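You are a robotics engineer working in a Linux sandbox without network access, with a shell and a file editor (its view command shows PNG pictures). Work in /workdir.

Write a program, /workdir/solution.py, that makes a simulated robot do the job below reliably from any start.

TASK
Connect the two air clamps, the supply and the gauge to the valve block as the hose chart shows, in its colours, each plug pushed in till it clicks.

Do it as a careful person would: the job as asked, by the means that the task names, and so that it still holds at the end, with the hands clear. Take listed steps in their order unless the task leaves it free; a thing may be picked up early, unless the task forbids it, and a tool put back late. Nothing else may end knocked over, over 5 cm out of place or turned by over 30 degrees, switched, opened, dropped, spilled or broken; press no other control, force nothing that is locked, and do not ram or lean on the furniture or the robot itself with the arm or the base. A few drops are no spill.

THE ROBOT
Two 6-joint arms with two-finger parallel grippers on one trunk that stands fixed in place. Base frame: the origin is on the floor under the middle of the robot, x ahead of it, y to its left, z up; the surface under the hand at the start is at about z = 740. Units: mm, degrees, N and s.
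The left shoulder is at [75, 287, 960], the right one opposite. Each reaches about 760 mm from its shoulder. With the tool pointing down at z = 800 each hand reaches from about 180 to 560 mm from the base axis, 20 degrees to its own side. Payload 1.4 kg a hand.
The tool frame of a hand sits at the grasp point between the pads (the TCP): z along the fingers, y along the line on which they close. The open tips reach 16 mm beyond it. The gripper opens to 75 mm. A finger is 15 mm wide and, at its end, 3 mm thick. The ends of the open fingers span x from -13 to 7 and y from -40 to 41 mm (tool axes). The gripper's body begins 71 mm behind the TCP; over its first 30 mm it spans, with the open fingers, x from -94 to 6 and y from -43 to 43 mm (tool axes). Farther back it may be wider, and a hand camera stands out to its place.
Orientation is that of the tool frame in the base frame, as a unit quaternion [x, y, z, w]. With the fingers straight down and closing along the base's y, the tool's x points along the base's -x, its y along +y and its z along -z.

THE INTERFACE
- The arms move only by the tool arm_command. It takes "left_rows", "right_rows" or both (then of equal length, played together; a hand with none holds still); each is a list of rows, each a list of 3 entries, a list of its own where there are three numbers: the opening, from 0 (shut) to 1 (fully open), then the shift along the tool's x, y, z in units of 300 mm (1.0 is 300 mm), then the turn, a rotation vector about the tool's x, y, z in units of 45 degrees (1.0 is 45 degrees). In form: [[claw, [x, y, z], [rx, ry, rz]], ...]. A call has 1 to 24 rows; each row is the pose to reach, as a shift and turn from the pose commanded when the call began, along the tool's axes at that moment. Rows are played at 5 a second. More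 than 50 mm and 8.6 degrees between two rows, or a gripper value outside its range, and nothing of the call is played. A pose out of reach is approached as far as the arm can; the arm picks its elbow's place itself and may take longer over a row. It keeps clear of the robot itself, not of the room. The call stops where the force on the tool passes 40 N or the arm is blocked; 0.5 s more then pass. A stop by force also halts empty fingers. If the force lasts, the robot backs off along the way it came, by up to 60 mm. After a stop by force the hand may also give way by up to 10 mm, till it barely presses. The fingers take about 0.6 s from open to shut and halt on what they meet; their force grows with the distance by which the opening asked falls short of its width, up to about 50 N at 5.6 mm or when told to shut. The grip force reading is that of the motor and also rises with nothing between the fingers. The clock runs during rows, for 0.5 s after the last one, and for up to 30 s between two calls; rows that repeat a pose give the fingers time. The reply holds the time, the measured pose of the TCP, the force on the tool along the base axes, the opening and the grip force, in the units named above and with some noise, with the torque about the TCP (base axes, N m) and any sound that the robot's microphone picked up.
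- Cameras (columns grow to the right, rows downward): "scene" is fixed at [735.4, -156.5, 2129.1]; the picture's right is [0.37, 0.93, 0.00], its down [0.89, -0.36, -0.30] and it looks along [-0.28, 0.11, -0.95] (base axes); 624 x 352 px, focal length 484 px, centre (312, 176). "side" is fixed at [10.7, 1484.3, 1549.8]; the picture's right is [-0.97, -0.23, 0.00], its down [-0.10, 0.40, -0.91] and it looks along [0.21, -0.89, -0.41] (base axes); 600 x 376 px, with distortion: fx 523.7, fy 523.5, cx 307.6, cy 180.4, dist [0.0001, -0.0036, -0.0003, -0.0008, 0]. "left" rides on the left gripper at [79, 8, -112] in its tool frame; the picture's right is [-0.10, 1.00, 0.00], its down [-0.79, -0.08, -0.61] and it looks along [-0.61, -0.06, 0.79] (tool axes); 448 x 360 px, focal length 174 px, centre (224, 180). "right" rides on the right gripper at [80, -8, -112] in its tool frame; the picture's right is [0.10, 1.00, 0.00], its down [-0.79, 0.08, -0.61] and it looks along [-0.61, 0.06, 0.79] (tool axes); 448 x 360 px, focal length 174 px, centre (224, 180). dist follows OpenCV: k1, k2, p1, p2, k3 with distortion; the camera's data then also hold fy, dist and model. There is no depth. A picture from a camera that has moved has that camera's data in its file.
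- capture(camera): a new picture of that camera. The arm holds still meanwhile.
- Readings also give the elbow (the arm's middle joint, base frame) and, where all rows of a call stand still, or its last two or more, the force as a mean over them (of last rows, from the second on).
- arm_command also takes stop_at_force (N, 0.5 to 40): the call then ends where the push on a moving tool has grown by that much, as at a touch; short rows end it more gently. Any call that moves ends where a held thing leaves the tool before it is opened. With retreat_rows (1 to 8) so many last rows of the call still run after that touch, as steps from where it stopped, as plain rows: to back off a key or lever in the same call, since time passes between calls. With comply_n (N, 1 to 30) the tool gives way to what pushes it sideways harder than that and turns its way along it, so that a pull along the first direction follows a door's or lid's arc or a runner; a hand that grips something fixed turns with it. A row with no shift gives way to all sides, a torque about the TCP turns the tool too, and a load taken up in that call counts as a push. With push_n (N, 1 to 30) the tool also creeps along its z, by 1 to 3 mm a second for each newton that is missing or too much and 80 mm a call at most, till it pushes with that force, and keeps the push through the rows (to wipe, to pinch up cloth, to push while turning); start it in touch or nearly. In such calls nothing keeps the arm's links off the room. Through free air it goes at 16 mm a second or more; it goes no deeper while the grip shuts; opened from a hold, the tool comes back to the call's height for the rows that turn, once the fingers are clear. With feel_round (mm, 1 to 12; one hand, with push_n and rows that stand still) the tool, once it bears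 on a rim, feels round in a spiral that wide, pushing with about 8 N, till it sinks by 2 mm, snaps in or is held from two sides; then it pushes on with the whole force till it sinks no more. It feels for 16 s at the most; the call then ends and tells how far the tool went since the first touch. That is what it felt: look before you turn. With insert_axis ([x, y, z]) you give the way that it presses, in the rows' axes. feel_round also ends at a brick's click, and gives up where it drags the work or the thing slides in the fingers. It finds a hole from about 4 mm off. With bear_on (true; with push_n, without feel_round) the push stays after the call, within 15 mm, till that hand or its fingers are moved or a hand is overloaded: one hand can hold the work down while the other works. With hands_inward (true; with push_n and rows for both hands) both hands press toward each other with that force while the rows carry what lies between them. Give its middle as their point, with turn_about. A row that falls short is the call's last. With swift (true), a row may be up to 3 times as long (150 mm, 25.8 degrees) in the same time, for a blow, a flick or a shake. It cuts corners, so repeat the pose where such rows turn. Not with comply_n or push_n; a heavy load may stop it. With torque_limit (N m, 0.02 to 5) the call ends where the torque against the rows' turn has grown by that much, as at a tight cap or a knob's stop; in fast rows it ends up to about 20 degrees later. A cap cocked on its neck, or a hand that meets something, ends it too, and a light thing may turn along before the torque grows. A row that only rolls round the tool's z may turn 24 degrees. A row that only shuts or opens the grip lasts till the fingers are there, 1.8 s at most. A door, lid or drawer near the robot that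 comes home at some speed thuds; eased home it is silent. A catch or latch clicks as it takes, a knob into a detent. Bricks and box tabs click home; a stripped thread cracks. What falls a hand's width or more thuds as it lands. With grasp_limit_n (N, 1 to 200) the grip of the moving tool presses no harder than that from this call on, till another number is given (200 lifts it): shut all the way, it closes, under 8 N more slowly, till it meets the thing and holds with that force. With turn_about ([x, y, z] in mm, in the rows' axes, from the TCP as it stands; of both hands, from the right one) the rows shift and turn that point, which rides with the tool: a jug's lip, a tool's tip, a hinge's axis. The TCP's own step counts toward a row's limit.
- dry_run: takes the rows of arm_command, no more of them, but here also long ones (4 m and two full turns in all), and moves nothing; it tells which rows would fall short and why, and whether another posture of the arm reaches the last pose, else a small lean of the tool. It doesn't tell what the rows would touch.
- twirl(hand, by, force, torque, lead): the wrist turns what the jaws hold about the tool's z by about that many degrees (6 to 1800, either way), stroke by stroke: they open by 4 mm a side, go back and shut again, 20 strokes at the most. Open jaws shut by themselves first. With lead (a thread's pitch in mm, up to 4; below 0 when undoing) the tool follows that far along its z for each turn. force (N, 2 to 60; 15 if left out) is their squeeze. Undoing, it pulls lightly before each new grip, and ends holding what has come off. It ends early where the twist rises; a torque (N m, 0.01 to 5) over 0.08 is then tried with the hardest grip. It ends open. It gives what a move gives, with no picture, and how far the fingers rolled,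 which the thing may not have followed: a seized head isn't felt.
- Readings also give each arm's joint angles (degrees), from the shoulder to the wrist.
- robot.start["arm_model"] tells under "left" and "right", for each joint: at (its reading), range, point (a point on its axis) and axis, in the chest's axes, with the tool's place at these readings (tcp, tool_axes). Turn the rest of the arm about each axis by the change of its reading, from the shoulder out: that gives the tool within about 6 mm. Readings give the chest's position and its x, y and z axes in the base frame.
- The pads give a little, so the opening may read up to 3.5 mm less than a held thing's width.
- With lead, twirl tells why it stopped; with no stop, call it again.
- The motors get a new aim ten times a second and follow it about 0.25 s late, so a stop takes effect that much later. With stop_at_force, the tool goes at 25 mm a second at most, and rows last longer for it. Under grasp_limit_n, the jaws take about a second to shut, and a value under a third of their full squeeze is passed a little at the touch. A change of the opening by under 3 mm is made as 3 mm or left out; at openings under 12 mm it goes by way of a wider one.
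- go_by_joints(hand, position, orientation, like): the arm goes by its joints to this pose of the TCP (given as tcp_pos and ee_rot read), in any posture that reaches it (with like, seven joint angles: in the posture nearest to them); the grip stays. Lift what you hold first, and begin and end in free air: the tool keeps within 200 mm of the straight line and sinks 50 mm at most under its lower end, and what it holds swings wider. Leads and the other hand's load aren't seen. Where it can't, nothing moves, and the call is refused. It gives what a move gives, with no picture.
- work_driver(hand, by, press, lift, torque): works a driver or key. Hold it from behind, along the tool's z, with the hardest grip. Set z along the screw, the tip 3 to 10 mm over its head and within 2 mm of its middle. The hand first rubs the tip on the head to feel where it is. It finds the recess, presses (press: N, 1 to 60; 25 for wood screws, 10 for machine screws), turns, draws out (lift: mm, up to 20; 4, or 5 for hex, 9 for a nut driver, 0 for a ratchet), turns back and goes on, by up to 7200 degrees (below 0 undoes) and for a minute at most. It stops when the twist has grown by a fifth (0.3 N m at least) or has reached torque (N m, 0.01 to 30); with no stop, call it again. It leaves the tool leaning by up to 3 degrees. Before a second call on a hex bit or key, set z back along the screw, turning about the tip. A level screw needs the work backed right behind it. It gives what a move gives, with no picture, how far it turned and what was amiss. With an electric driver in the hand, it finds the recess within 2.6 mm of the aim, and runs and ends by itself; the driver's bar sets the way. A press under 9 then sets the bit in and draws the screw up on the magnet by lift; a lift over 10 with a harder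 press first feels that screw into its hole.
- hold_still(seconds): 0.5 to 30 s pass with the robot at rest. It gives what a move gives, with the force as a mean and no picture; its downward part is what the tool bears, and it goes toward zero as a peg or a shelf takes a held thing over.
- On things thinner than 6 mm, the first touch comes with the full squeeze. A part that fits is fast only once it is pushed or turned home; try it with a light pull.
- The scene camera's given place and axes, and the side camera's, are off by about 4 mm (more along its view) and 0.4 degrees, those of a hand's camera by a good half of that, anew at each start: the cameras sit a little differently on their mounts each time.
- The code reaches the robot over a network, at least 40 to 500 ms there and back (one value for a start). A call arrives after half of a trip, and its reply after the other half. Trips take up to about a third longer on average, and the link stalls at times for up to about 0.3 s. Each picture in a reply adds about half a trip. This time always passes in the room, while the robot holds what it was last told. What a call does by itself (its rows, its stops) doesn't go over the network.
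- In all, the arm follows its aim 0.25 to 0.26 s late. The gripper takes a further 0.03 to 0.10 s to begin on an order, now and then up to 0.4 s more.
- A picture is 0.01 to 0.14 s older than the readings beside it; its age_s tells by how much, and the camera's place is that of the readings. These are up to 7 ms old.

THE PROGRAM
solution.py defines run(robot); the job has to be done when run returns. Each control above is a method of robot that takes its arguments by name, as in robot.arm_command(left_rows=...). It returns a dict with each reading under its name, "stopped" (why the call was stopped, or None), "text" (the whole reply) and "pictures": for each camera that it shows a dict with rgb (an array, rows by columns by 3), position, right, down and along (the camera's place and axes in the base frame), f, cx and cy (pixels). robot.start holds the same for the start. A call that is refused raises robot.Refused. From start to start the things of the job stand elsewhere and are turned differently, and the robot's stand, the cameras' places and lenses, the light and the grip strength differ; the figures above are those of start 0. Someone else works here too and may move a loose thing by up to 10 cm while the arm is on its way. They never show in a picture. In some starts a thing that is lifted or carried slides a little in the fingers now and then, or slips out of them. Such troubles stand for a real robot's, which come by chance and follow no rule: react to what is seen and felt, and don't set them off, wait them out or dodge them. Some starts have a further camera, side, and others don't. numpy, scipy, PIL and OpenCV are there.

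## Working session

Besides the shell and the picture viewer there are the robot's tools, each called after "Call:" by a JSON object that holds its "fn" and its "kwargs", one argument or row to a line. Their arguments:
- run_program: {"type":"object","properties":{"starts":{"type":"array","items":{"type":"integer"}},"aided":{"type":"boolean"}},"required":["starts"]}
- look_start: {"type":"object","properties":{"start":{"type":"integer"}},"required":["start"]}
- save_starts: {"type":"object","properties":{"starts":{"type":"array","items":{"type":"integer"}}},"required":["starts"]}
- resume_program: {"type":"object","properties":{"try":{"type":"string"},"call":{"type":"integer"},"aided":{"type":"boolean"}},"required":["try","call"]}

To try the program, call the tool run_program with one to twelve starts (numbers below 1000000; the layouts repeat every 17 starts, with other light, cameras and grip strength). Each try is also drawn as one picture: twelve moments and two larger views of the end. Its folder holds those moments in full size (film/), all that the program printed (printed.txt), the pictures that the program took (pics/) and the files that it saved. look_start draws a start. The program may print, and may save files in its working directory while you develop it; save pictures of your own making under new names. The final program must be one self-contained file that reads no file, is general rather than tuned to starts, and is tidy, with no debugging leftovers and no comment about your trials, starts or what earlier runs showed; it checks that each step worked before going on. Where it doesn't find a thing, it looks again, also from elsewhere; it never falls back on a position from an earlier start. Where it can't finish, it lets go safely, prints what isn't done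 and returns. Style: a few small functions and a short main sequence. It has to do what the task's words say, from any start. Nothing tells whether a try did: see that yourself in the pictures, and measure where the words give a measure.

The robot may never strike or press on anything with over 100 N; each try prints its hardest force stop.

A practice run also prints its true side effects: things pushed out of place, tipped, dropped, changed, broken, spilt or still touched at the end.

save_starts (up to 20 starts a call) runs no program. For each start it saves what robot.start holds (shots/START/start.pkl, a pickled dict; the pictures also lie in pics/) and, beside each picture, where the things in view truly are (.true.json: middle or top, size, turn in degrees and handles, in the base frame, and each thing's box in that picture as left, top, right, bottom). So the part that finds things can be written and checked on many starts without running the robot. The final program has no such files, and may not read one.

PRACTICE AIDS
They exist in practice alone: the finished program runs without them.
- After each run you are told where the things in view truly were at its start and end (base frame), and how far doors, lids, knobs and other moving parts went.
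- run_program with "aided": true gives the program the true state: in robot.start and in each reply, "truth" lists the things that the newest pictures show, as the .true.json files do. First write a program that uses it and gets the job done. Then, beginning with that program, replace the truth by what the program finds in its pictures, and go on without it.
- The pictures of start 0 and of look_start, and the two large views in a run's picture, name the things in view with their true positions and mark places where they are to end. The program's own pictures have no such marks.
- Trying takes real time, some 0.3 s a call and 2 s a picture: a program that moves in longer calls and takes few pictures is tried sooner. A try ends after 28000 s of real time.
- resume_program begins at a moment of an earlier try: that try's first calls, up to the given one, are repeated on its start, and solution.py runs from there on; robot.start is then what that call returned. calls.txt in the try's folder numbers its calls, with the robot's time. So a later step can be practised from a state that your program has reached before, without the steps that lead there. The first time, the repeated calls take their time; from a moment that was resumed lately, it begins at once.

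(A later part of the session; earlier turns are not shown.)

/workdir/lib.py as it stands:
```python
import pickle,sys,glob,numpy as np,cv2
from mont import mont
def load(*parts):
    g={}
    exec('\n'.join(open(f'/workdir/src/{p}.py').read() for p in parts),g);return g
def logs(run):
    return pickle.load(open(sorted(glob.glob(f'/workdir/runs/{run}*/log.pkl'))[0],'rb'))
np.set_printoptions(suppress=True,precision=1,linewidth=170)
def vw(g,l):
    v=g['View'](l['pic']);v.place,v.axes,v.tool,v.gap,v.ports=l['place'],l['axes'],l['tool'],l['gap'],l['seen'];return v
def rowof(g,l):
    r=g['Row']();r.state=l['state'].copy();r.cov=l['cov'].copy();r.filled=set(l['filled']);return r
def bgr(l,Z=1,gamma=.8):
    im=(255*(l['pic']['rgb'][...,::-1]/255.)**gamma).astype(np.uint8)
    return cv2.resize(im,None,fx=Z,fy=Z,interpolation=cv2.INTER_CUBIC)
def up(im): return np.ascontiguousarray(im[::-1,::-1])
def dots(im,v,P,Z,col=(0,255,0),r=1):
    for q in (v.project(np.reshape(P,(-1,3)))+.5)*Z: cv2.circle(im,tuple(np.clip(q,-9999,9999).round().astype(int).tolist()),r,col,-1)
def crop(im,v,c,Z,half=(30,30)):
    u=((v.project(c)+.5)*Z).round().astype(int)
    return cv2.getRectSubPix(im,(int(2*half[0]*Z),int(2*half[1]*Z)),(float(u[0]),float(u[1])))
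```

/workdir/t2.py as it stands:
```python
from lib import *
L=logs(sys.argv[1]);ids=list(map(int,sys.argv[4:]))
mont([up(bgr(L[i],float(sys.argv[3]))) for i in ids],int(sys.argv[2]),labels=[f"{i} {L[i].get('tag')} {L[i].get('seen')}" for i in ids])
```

Call:
{"fn": "run_program", "kwargs": {
  "starts": [1],
  "aided": true
}}

```text
start 1: the program ran to its end; ended at 1049 s after 532 calls; force stops 0; side effects: none; picture: runs/048_start1/film.png
truly, at the start (base frame, mm): yellow clamp hose middle [247.0, 288.0, 744.0]; yellow hose plug middle [354.0, 349.0, 747.0], turned -83.0 degrees; yellow hose plug middle [365.0, 254.0, 747.0], turned -83.0 degrees; blue clamp hose middle [327.0, 181.0, 744.0]; blue hose plug middle [442.0, 223.0, 747.0], turned -93.0 degrees; blue hose plug middle [437.0, 127.0, 747.0], turned -93.0 degrees; red clamp hose middle [262.0, 101.0, 746.0]; red hose plug middle [369.0, 163.0, 748.0], turned -81.0 degrees; red hose plug middle [379.0, 66.0, 747.0], turned -84.0 degrees; red clamp hose middle [249.0, 36.0, 746.0]; red hose plug middle [352.0, 102.0, 747.0], turned -79.0 degrees; red hose plug middle [368.0, 9.0, 747.0], turned -81.0 degrees; blue clamp hose middle [313.0, -124.0, 746.0]; blue hose plug middle [429.0, -99.0, 747.0], turned -102.0 degrees; blue hose plug middle [421.0, -179.0, 747.0], turned -95.0 degrees; white clamp hose middle [305.0, -174.0, 744.0]
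truly, at the end (base frame, mm): yellow clamp hose middle [374.0, 277.0, 771.0]; yellow hose plug middle [474.0, 394.0, 785.0], turned -88.0 degrees; yellow hose plug middle [474.0, 161.0, 785.0], turned -92.0 degrees; blue clamp hose middle [373.0, 182.0, 766.0]; blue hose plug middle [474.0, 291.0, 785.0], turned -89.0 degrees; blue hose plug middle [474.0, 72.0, 785.0], turned -91.0 degrees; red clamp hose middle [363.0, 182.0, 771.0]; red hose plug middle [474.0, 248.0, 785.0], turned -90.0 degrees; red hose plug middle [474.0, 116.0, 785.0], turned -90.0 degrees; red clamp hose middle [344.0, -119.0, 757.0]; red hose plug middle [408.0, 22.0, 748.0], turned -47.0 degrees; red hose plug middle [474.0, -192.0, 785.0], turned -91.0 degrees; blue clamp hose middle [390.0, -48.0, 770.0]; blue hose plug middle [474.0, -17.0, 785.0], turned -88.0 degrees; blue hose plug middle [473.0, -147.0, 785.0], turned -92.0 degrees; white clamp hose middle [305.0, -173.0, 744.0]
held [ 12.3   1.4 -10.1] [-0.0  6.3  0.4] w 13.5 ports [8] pic 108
[487]    touch [-1.9 -4.1 -6.2] [ 0.8 -7.9 -3.1] prev [-0.8 -0.8 -2.3] [-0.6 -1.4 -2.0]
[488]    push 13 [-2.4 -3.9 -5.6] [-0.7 -7.8 -0.4]
[489]    push -1 [-32.9  -2.0 -10.2] [ 0.0 -6.9  0.5]
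[490]    wob 19 [ 1.2 -0.9  2.9] F [ 0.0  0.2 -0.7]
[492]   held [ 11.5   1.5 -10.5] [-0.0  6.3 -0.4] w 13.5 ports [6, 8] pic 109
[493]    wob 19 [-0.2 -0.2 -3.5] F [-0.1  1.3 -1.1]
[495]   held [ 11.4   1.8 -10.6] [ 0.0  6.2  0.6] w 13.5 ports [8] pic 110
[496]    wob 19 [-0.3 -2.6 -1.0] F [-0.5  1.0 -1.5]
[498]   held [ 11.2   1.6 -10.9] [-0.0  7.4 -1.3] w 13.5 ports [8] pic 111
[499]    wob 19 [-0.5  2.9  1.7] F [ 0.7  1.8 -0.8]
[501]   held [ 11.9   1.5 -10.6] [-0.0  8.8 -0.9] w 13.5 ports [8] pic 112
[504]    touch [-2.2 -0.9 -6.6] [ 0.7 -6.4 -1.9] prev [-0.7 -3.8 -2.9] [-2.7 -3.2 -3.9]
[505]    push 13 [-3.0 -1.5 -6.5] [-0.7 -6.0  0.6]
[506]    push -1 [-32.9  -1.5 -11.6] [-0.3 -5.0  1.2]
[507]    wob 19 [ 2.8 -1.1  3.8] F [-0.3 -0.2  0.3]
[509]   held [ 12.0   1.0 -10.5] [ 0.0  5.4  0.1] w 13.5 ports [6, 8] pic 113
[510]    wob 19 [-1.8 -0.4 -4.4] F [-1.0  0.8 -0.6]
[512]   held [ 11.1   1.4 -10.7] [ 0.0  8.4 -0.6] w 13.5 ports [8] pic 114
[513]    wob 19 [-0.6 -3.1 -3.2] F [ 0.4  0.1 -0.3]
[515]   held [ 10.7   1.6 -11.1] [-0.0  7.5 -0.0] w 13.5 ports [8] pic 115
[516]    wob 19 [-0.2  3.6  3.3] F [-0.2  1.5 -0.6]
[518]   held [ 11.3   1.6 -10.4] [-0.0 10.9  0.4] w 13.5 ports [8] pic 116
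[521]    touch [-2.8 -2.3 -8.9] [ 0.8 -5.4 -2.4] prev [-1.1 -2.4 -1.5] [-1.2 -2.6 -3.6]
[522]    push 13 [  2.8  -4.1 -10.0] [ -1.3 -10.9  -0.5]
[523]    push -1 [-25.2  -2.4 -12.5] [ -0.1 -10.0   0.7]
[523]  insert 6 False
[524]   carry [-108.8  -25.0  753.5] 792 err [ 9.9 -5.7 14.1] w 13.5
Traceback (most recent call last):
  File "solution.py", line 1042, in run
    try: main(_Counting(robot))
         ~~~~^^^^^^^^^^^^^^^^^^
  File "solution.py", line 959, in run
    work(arms)
    ~~~~^^^^^^
  File "solution.py", line 947, in work
    busy = serve(arm, set(np.nonzero(mine)[0].tolist()), missed, shifts)
  File "solution.py", line 928, in serve
    scene = survey(arm, again, missed)
  File "solution.py", line 1003, in g
    r=f(*a,**k);after(r,*a,**k);return r
                ~~~~~^^^^^^^^^^
  File "solution.py", line 1008, in _sv
    if arm.reply['clock']>LIMIT[0]: raise TimeoutError
                                    ^^^^^^^^^^^^^^^^^^
TimeoutError
FILLED [0, 1, 2, 3, 4, 5, 7, 9, 10] cpu 64 wall 16:12:52
```

```bash
cd /workdir; python3 sm.py 048 | cut -c1-330; grep -v "^      links\|^        [a-z]\|blocked'\]$" runs/048*/printed.txt | awk '/CONNECT red .*-> 6/{n++} n>=1' | head -34 | cut -c1-150
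```

```text
[25] L p8 t34 C yellow [-124 203] y7 d-1 s0.97 -> 3 tilt 30 pick+ h t(4.9,0.7,-2.4) 13N:12.7 *35N:21.7 OK
[49] L p13 t80 C yellow [-126 297] y53 d1 s0.87 -> 0 tilt 30 pick+ h t(4.0,0.5,-1.8) 13N:11.2 *35N:20.8 OK
[73] L p18 t127 C blue [-45 173] y-3 d-1 s0.84 -> 1 tilt 30 pick+ h t(6.1,0.2,-1.2) 13N:12.3 *35N:20.3 OK
[97] L p23 t172 C blue [-49 75] y-17 d-0 s0.70 -> 5 tilt 30 pick+ h t(5.5,-0.4,-0.2) 13N:11.3 *35N:21.4 OK
[121] L p28 t218 C red [-99 77] y-6 d6 s0.90 -> 2 tilt 30 a(0,6) pick+ h t(0.4,0.6,-1.9) 13N:7.1 35N:9.2 35N:12.5 *37N:17.4 OK
[154] L p33 t287 C red [-92 -3] y-39 d-2 s0.86 -> 4 tilt 30 pick+ h t(2.4,-0.5,-1.0) 13N:10.1 *35N:18.5 OK
[178] L p38 t333 
[185] R p41 t345 C blue [-57 -149] y-12 d0 s0.83 -> 7 tilt 30 pick+ h t(0.9,0.1,-5.1) 13N:8.5 35N:13.2 *35N:21.9 OK
[213] R p46 t401 C blue [-64 -226] y-26 d3 s0.85 -> 9 tilt 30 pick+ h t(0.3,-1.0,-3.7) 13N:7.6 35N:12.0 *35N:18.9 OK
[241] R p51 t456 C white [-60 -196] y-10 d1 s0.82 -> 8 tilt 30 a(0,-21) pickFAIL 
[256] R p55 t482 C red [-120 -41] y-23 d-0 s0.89 -> 10 tilt 30 pick+ h t(3.5,-0.3,-1.2) 13N:9.4 35N:12.4 *35N:18.0 OK
[284] R p60 t539 C red [-93 -55] y44 d3 s0.62 -> 6 tilt 30 a(-15,-21) pick+ h0 NO
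[304] R p65 t577 C red [-78 -64] y40 d1 s0.84 -> 6 tilt 30 pick+ h h t(-3.8,-4.3,-9.5) 13N:-7.7 -1N:-32.4 h h h h t(-6.4,-4.1,-8.8) 13N:-11.3 -1N:-37.4 h h h h t(-1.1,-2.8,-6.5) 13N:-4.5 -1N:-31.1 h t(-2.6,-1.6,-7.8) 13N:-6.5 -1N:-34.0 h t(-3.4,-3.0,-9.7) 13N:-7.4 -1N:-32.8 NO
[382] R p81 t746 C red [-55 -44] y39 d3 s0.76 -> 6 tilt 30 pickFAIL 
[396] R p85 t770 C red [-54 -44] y38 d2 s0.81 -> 6 tilt 30 a(0,6) pickFAIL 
[411] R p89 t796 S red [-54 -43] y38 d0 s0.82 ((6, 10),) pick-20+ 
[430] R p93 t825 C red [-93 -28] y49 d7 s0.49 -> 6 tilt 30 pick+ h h h h t(0.1,-1.8,-4.3) 13N:-0.4 -1N:-28.0 h h h h t(-1.3,-2.3,-4.9) 13N:-2.4 -1N:-32.8 h h h h t(-1.9,-4.1,-6.2) 13N:-2.4 -1N:-32.9 h h h h t(-2.2,-0.9,-6.6) 13N:-3.0 -1N:-32.9 h h h h t(-2.8,-2.3,-8.9) 13N:2.8 -1N:-25.2 NO
Traceback (most recent call last):
TimeoutError
FILLED [0, 1, 2, 3, 4, 5, 7, 9, 10] cpu 64 wall 16:12:52
[286] CONNECT red [-93 -55] y44 d3 s0.62 -> 6 tilt 30
[288]    wob 19 [-0.5 -0.6 -1.7] F [ 0.5 -0.1 -0.4]
[289]    again red [-94 -54] y44 d2 s0.65 [ 0.4  1.4  0.5] pic 63
[289]    aside [-15.0 -21.0   0.0]
[290]    wob 13 [ 3.5 -5.0  2.1] F [-0.1 -3.6 -0.5]
[291]    wob 15 [ 0.7 -1.1  6.9] F [-2.3 -1.9  2.0]
[292]   pick (0, 30.0) True [-102.7  -64.4  764.3] [-0.2 -0.5 43.3] w13.3 t557
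[293]   carry [-77.0 -25.0 792.3] 834 err [-14.2  -5.1   5.1] w 5.2
[294]    wob 19 [-11.4  -3.2  -4.4] F [-3.3 -1.4 -0.3]
[296]   held None w 5.5 ports [8] pic 64
[296]  insert 6 False
[304] SURVEY right pic 65 [0, 1, 2, 3, 4, 5, 7, 9, 10] t577
[306] CONNECT red [-78 -64] y40 d1 s0.84 -> 6 tilt 30
[308]    wob 19 [ 9.5  2.7  3.7] F [-0.8  0.4  0.3]
[309]    again red [-79 -63] y40 d4 s0.94 [ 0.4  1.2  0.9] pic 68
[310]    wob 15 [-1.6 -1.9  3.3] F [-1.0 -1.1  0.3]
[311]   pick (0, 30.0) True [-90.5 -73.7 760.8] [-0.1  0.0 40.4] w13.5 t591
[312]   carry [-77.0 -25.0 792.3] 834 err [-11.7 -10.2   2.0] w 13.5
[313]    wob 19 [-6.4 -7.7 -3.7] F [-0.3 -0.4 -0.4]
[315]   held [ 13.0   1.4 -12.3] [ 0.0  5.0  1.8] w 13.5 ports [6, 8] pic 69
[316]    wob 19 [-2.7 -4.1 -6.7] F [-0.7 -1.4 -0.8]
[318]   held [ 11.9   1.2 -12.2] [-0.0  8.9  1.6] w 13.5 ports [6, 8] pic 70
[321]    touch [-3.8 -4.3 -9.5] [-0.7 -2.1 -4.8] prev [-9.9 -3.6 -6.2] [-10.0  -2.7  -7.7]
[322]    push 13 [-7.7 -3.8 -7.9] [-0.5 -3.0 -1.8]
[323]    push -1 [-32.4  -6.0  -8.2] [-0.4 -4.8 -1.7]
[324]    wob 19 [ 5.7 -1.8  5.0] F [ 0.2 -1.1 -1.5]
[326]   held [ 13.7   1.6 -12.4] [-0.0  4.8  2.0] w 13.5 ports [6, 8] pic 71
[327]    wob 19 [ 1.7 -2.2 -0.8] F [ 1.5 -1.5 -2.6]
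[329]   held [ 13.0   1.4 -12.1] [-0.0  6.1  2.1] w 13.5 ports [8] pic 72
[330]    wob 19 [ 1.4 -2.4 -0.3] F [-0.8 -2.9 -1.4]
[332]   held [ 13.5   1.1 -12.2] [ 0.0  5.7  1.5] w 13.5 ports [8] pic 73
[333]    wob 19 [-1.0  2.7  0.1] F [-0.2 -2.4 -0.9]
[335]   held [ 12.6   0.8 -12.2] [ 0.0  6.0  1.9] w 13.5 ports [8] pic 74
[338]    touch [-6.4 -4.1 -8.8] [ 0.4 -2.8 -4.4] prev [-4.2 -3.0 -3.7] [-8.5 -3.5 -6.6]
```

```bash
cd /workdir; python3 t2.py 048 3 1.35 41 51 55 60 62 64 65 69 93
```

```text
(no output)
```

View /workdir/v.png

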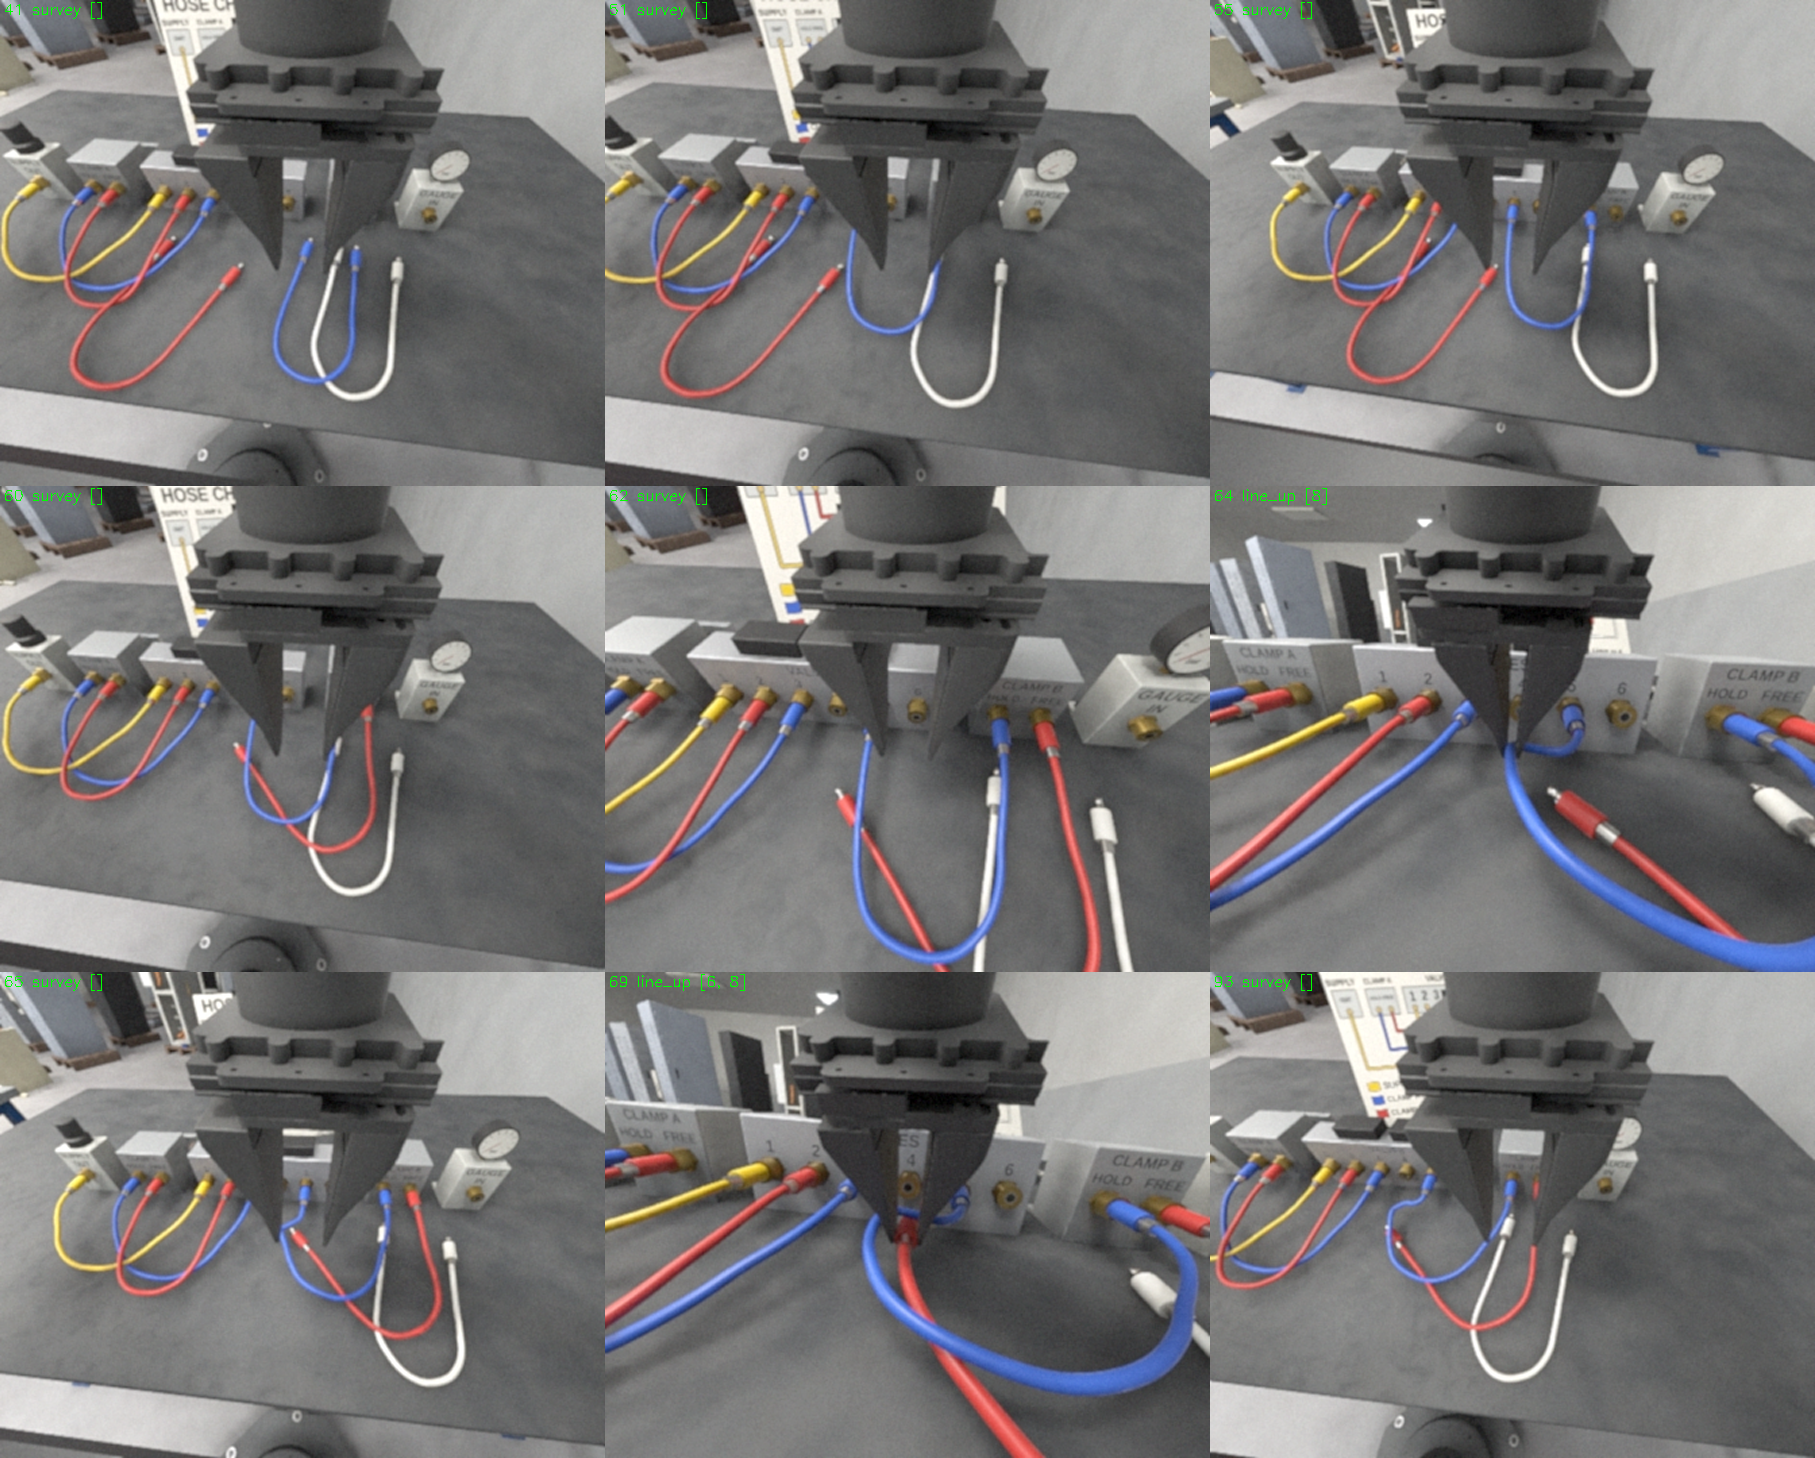

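```bash
cd /workdir; grep -A8 "CONNECT white" runs/048*/printed.txt | cut -c1-150; grep -A7 "^\[384\]\|^\[398\]" runs/048*/printed.txt | cut -c1-150;  python3 t2.py 048 3 1.35 53 54 63 67 68 84
```

```text
[243] CONNECT white [ -60 -196] y-10 d1 s0.82 -> 8 tilt 30
[245]    wob 19 [ 1.5 -1.7 -0.6] F [-0.5  0.2 -0.9]
[246]    again white [ -60 -197] y-10 d2 s0.79 [-0.3 -0.4 -0.0] pic 54
[246]    aside [ -0.0 -21.0   0.0]
[247]    wob 13 [ 0.8 -6.5 -0.3] F [-1.1 -2.5  0.1]
[248]    wob 15 [-3.6 -9.9 12.1] F [-5.1 -2.5  9.7]
[248]   pick (0, 30.0) False [ -77.1 -204.1  769.5] [ -2.6   0.2 -10.9] w25.5 t472
      links red [-40, 86, 95] [  5.3  40.0  40.0]
[256] SURVEY right pic 55 [0, 1, 2, 3, 4, 5, 7, 9] t482
[384] CONNECT red [-55 -44] y39 d3 s0.76 -> 6 tilt 30
[386]    wob 19 [-0.2  9.2  3.0] F [-1.3 -0.5 -0.7]
[387]    again red [-56 -43] y39 d5 s0.91 [-0.5  1.5  0.3] pic 84
[388]    wob 15 [-1.3  0.0 17.8] F [-6.2 -4.2  8.5]
[388]   pick (0, 30.0) False [-68.2 -52.0 775.3] [ 0.1 -0.0 38.6] w26.0 t759
[396] SURVEY right pic 85 [0, 1, 2, 3, 4, 5, 7, 9, 10] t770
        red [-54 -44] y38 d2 s0.81 -> 6 e1.00 c-2.00
        white [ -60 -195] y-9 d3 s0.55 -> 8 e1.00 c1.75
--
[398] CONNECT red [-54 -44] y38 d2 s0.81 -> 6 tilt 30
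[400]    wob 19 [ 1.0  1.1  0.4] F [ 0.5  0.3 -0.6]
[401]    again red [-56 -43] y39 d4 s0.91 [-0.3  2.2  0.1] pic 88
[401]    aside [ 0.0  6.0  0.0]
[402]    wob 13 [ 2.2  0.5  1.8] F [ 0.7  0.2  0.3]
[403]    wob 15 [-4.5  1.3  8.9] F [-3.1 -1.1  2.9]
[403]   pick (0, 30.0) False [-70.9 -50.0 766.4] [  0.4   0.4  39.1] w25.7 t786
[411] SURVEY right pic 89 [0, 1, 2, 3, 4, 5, 7, 9, 10] t796
```

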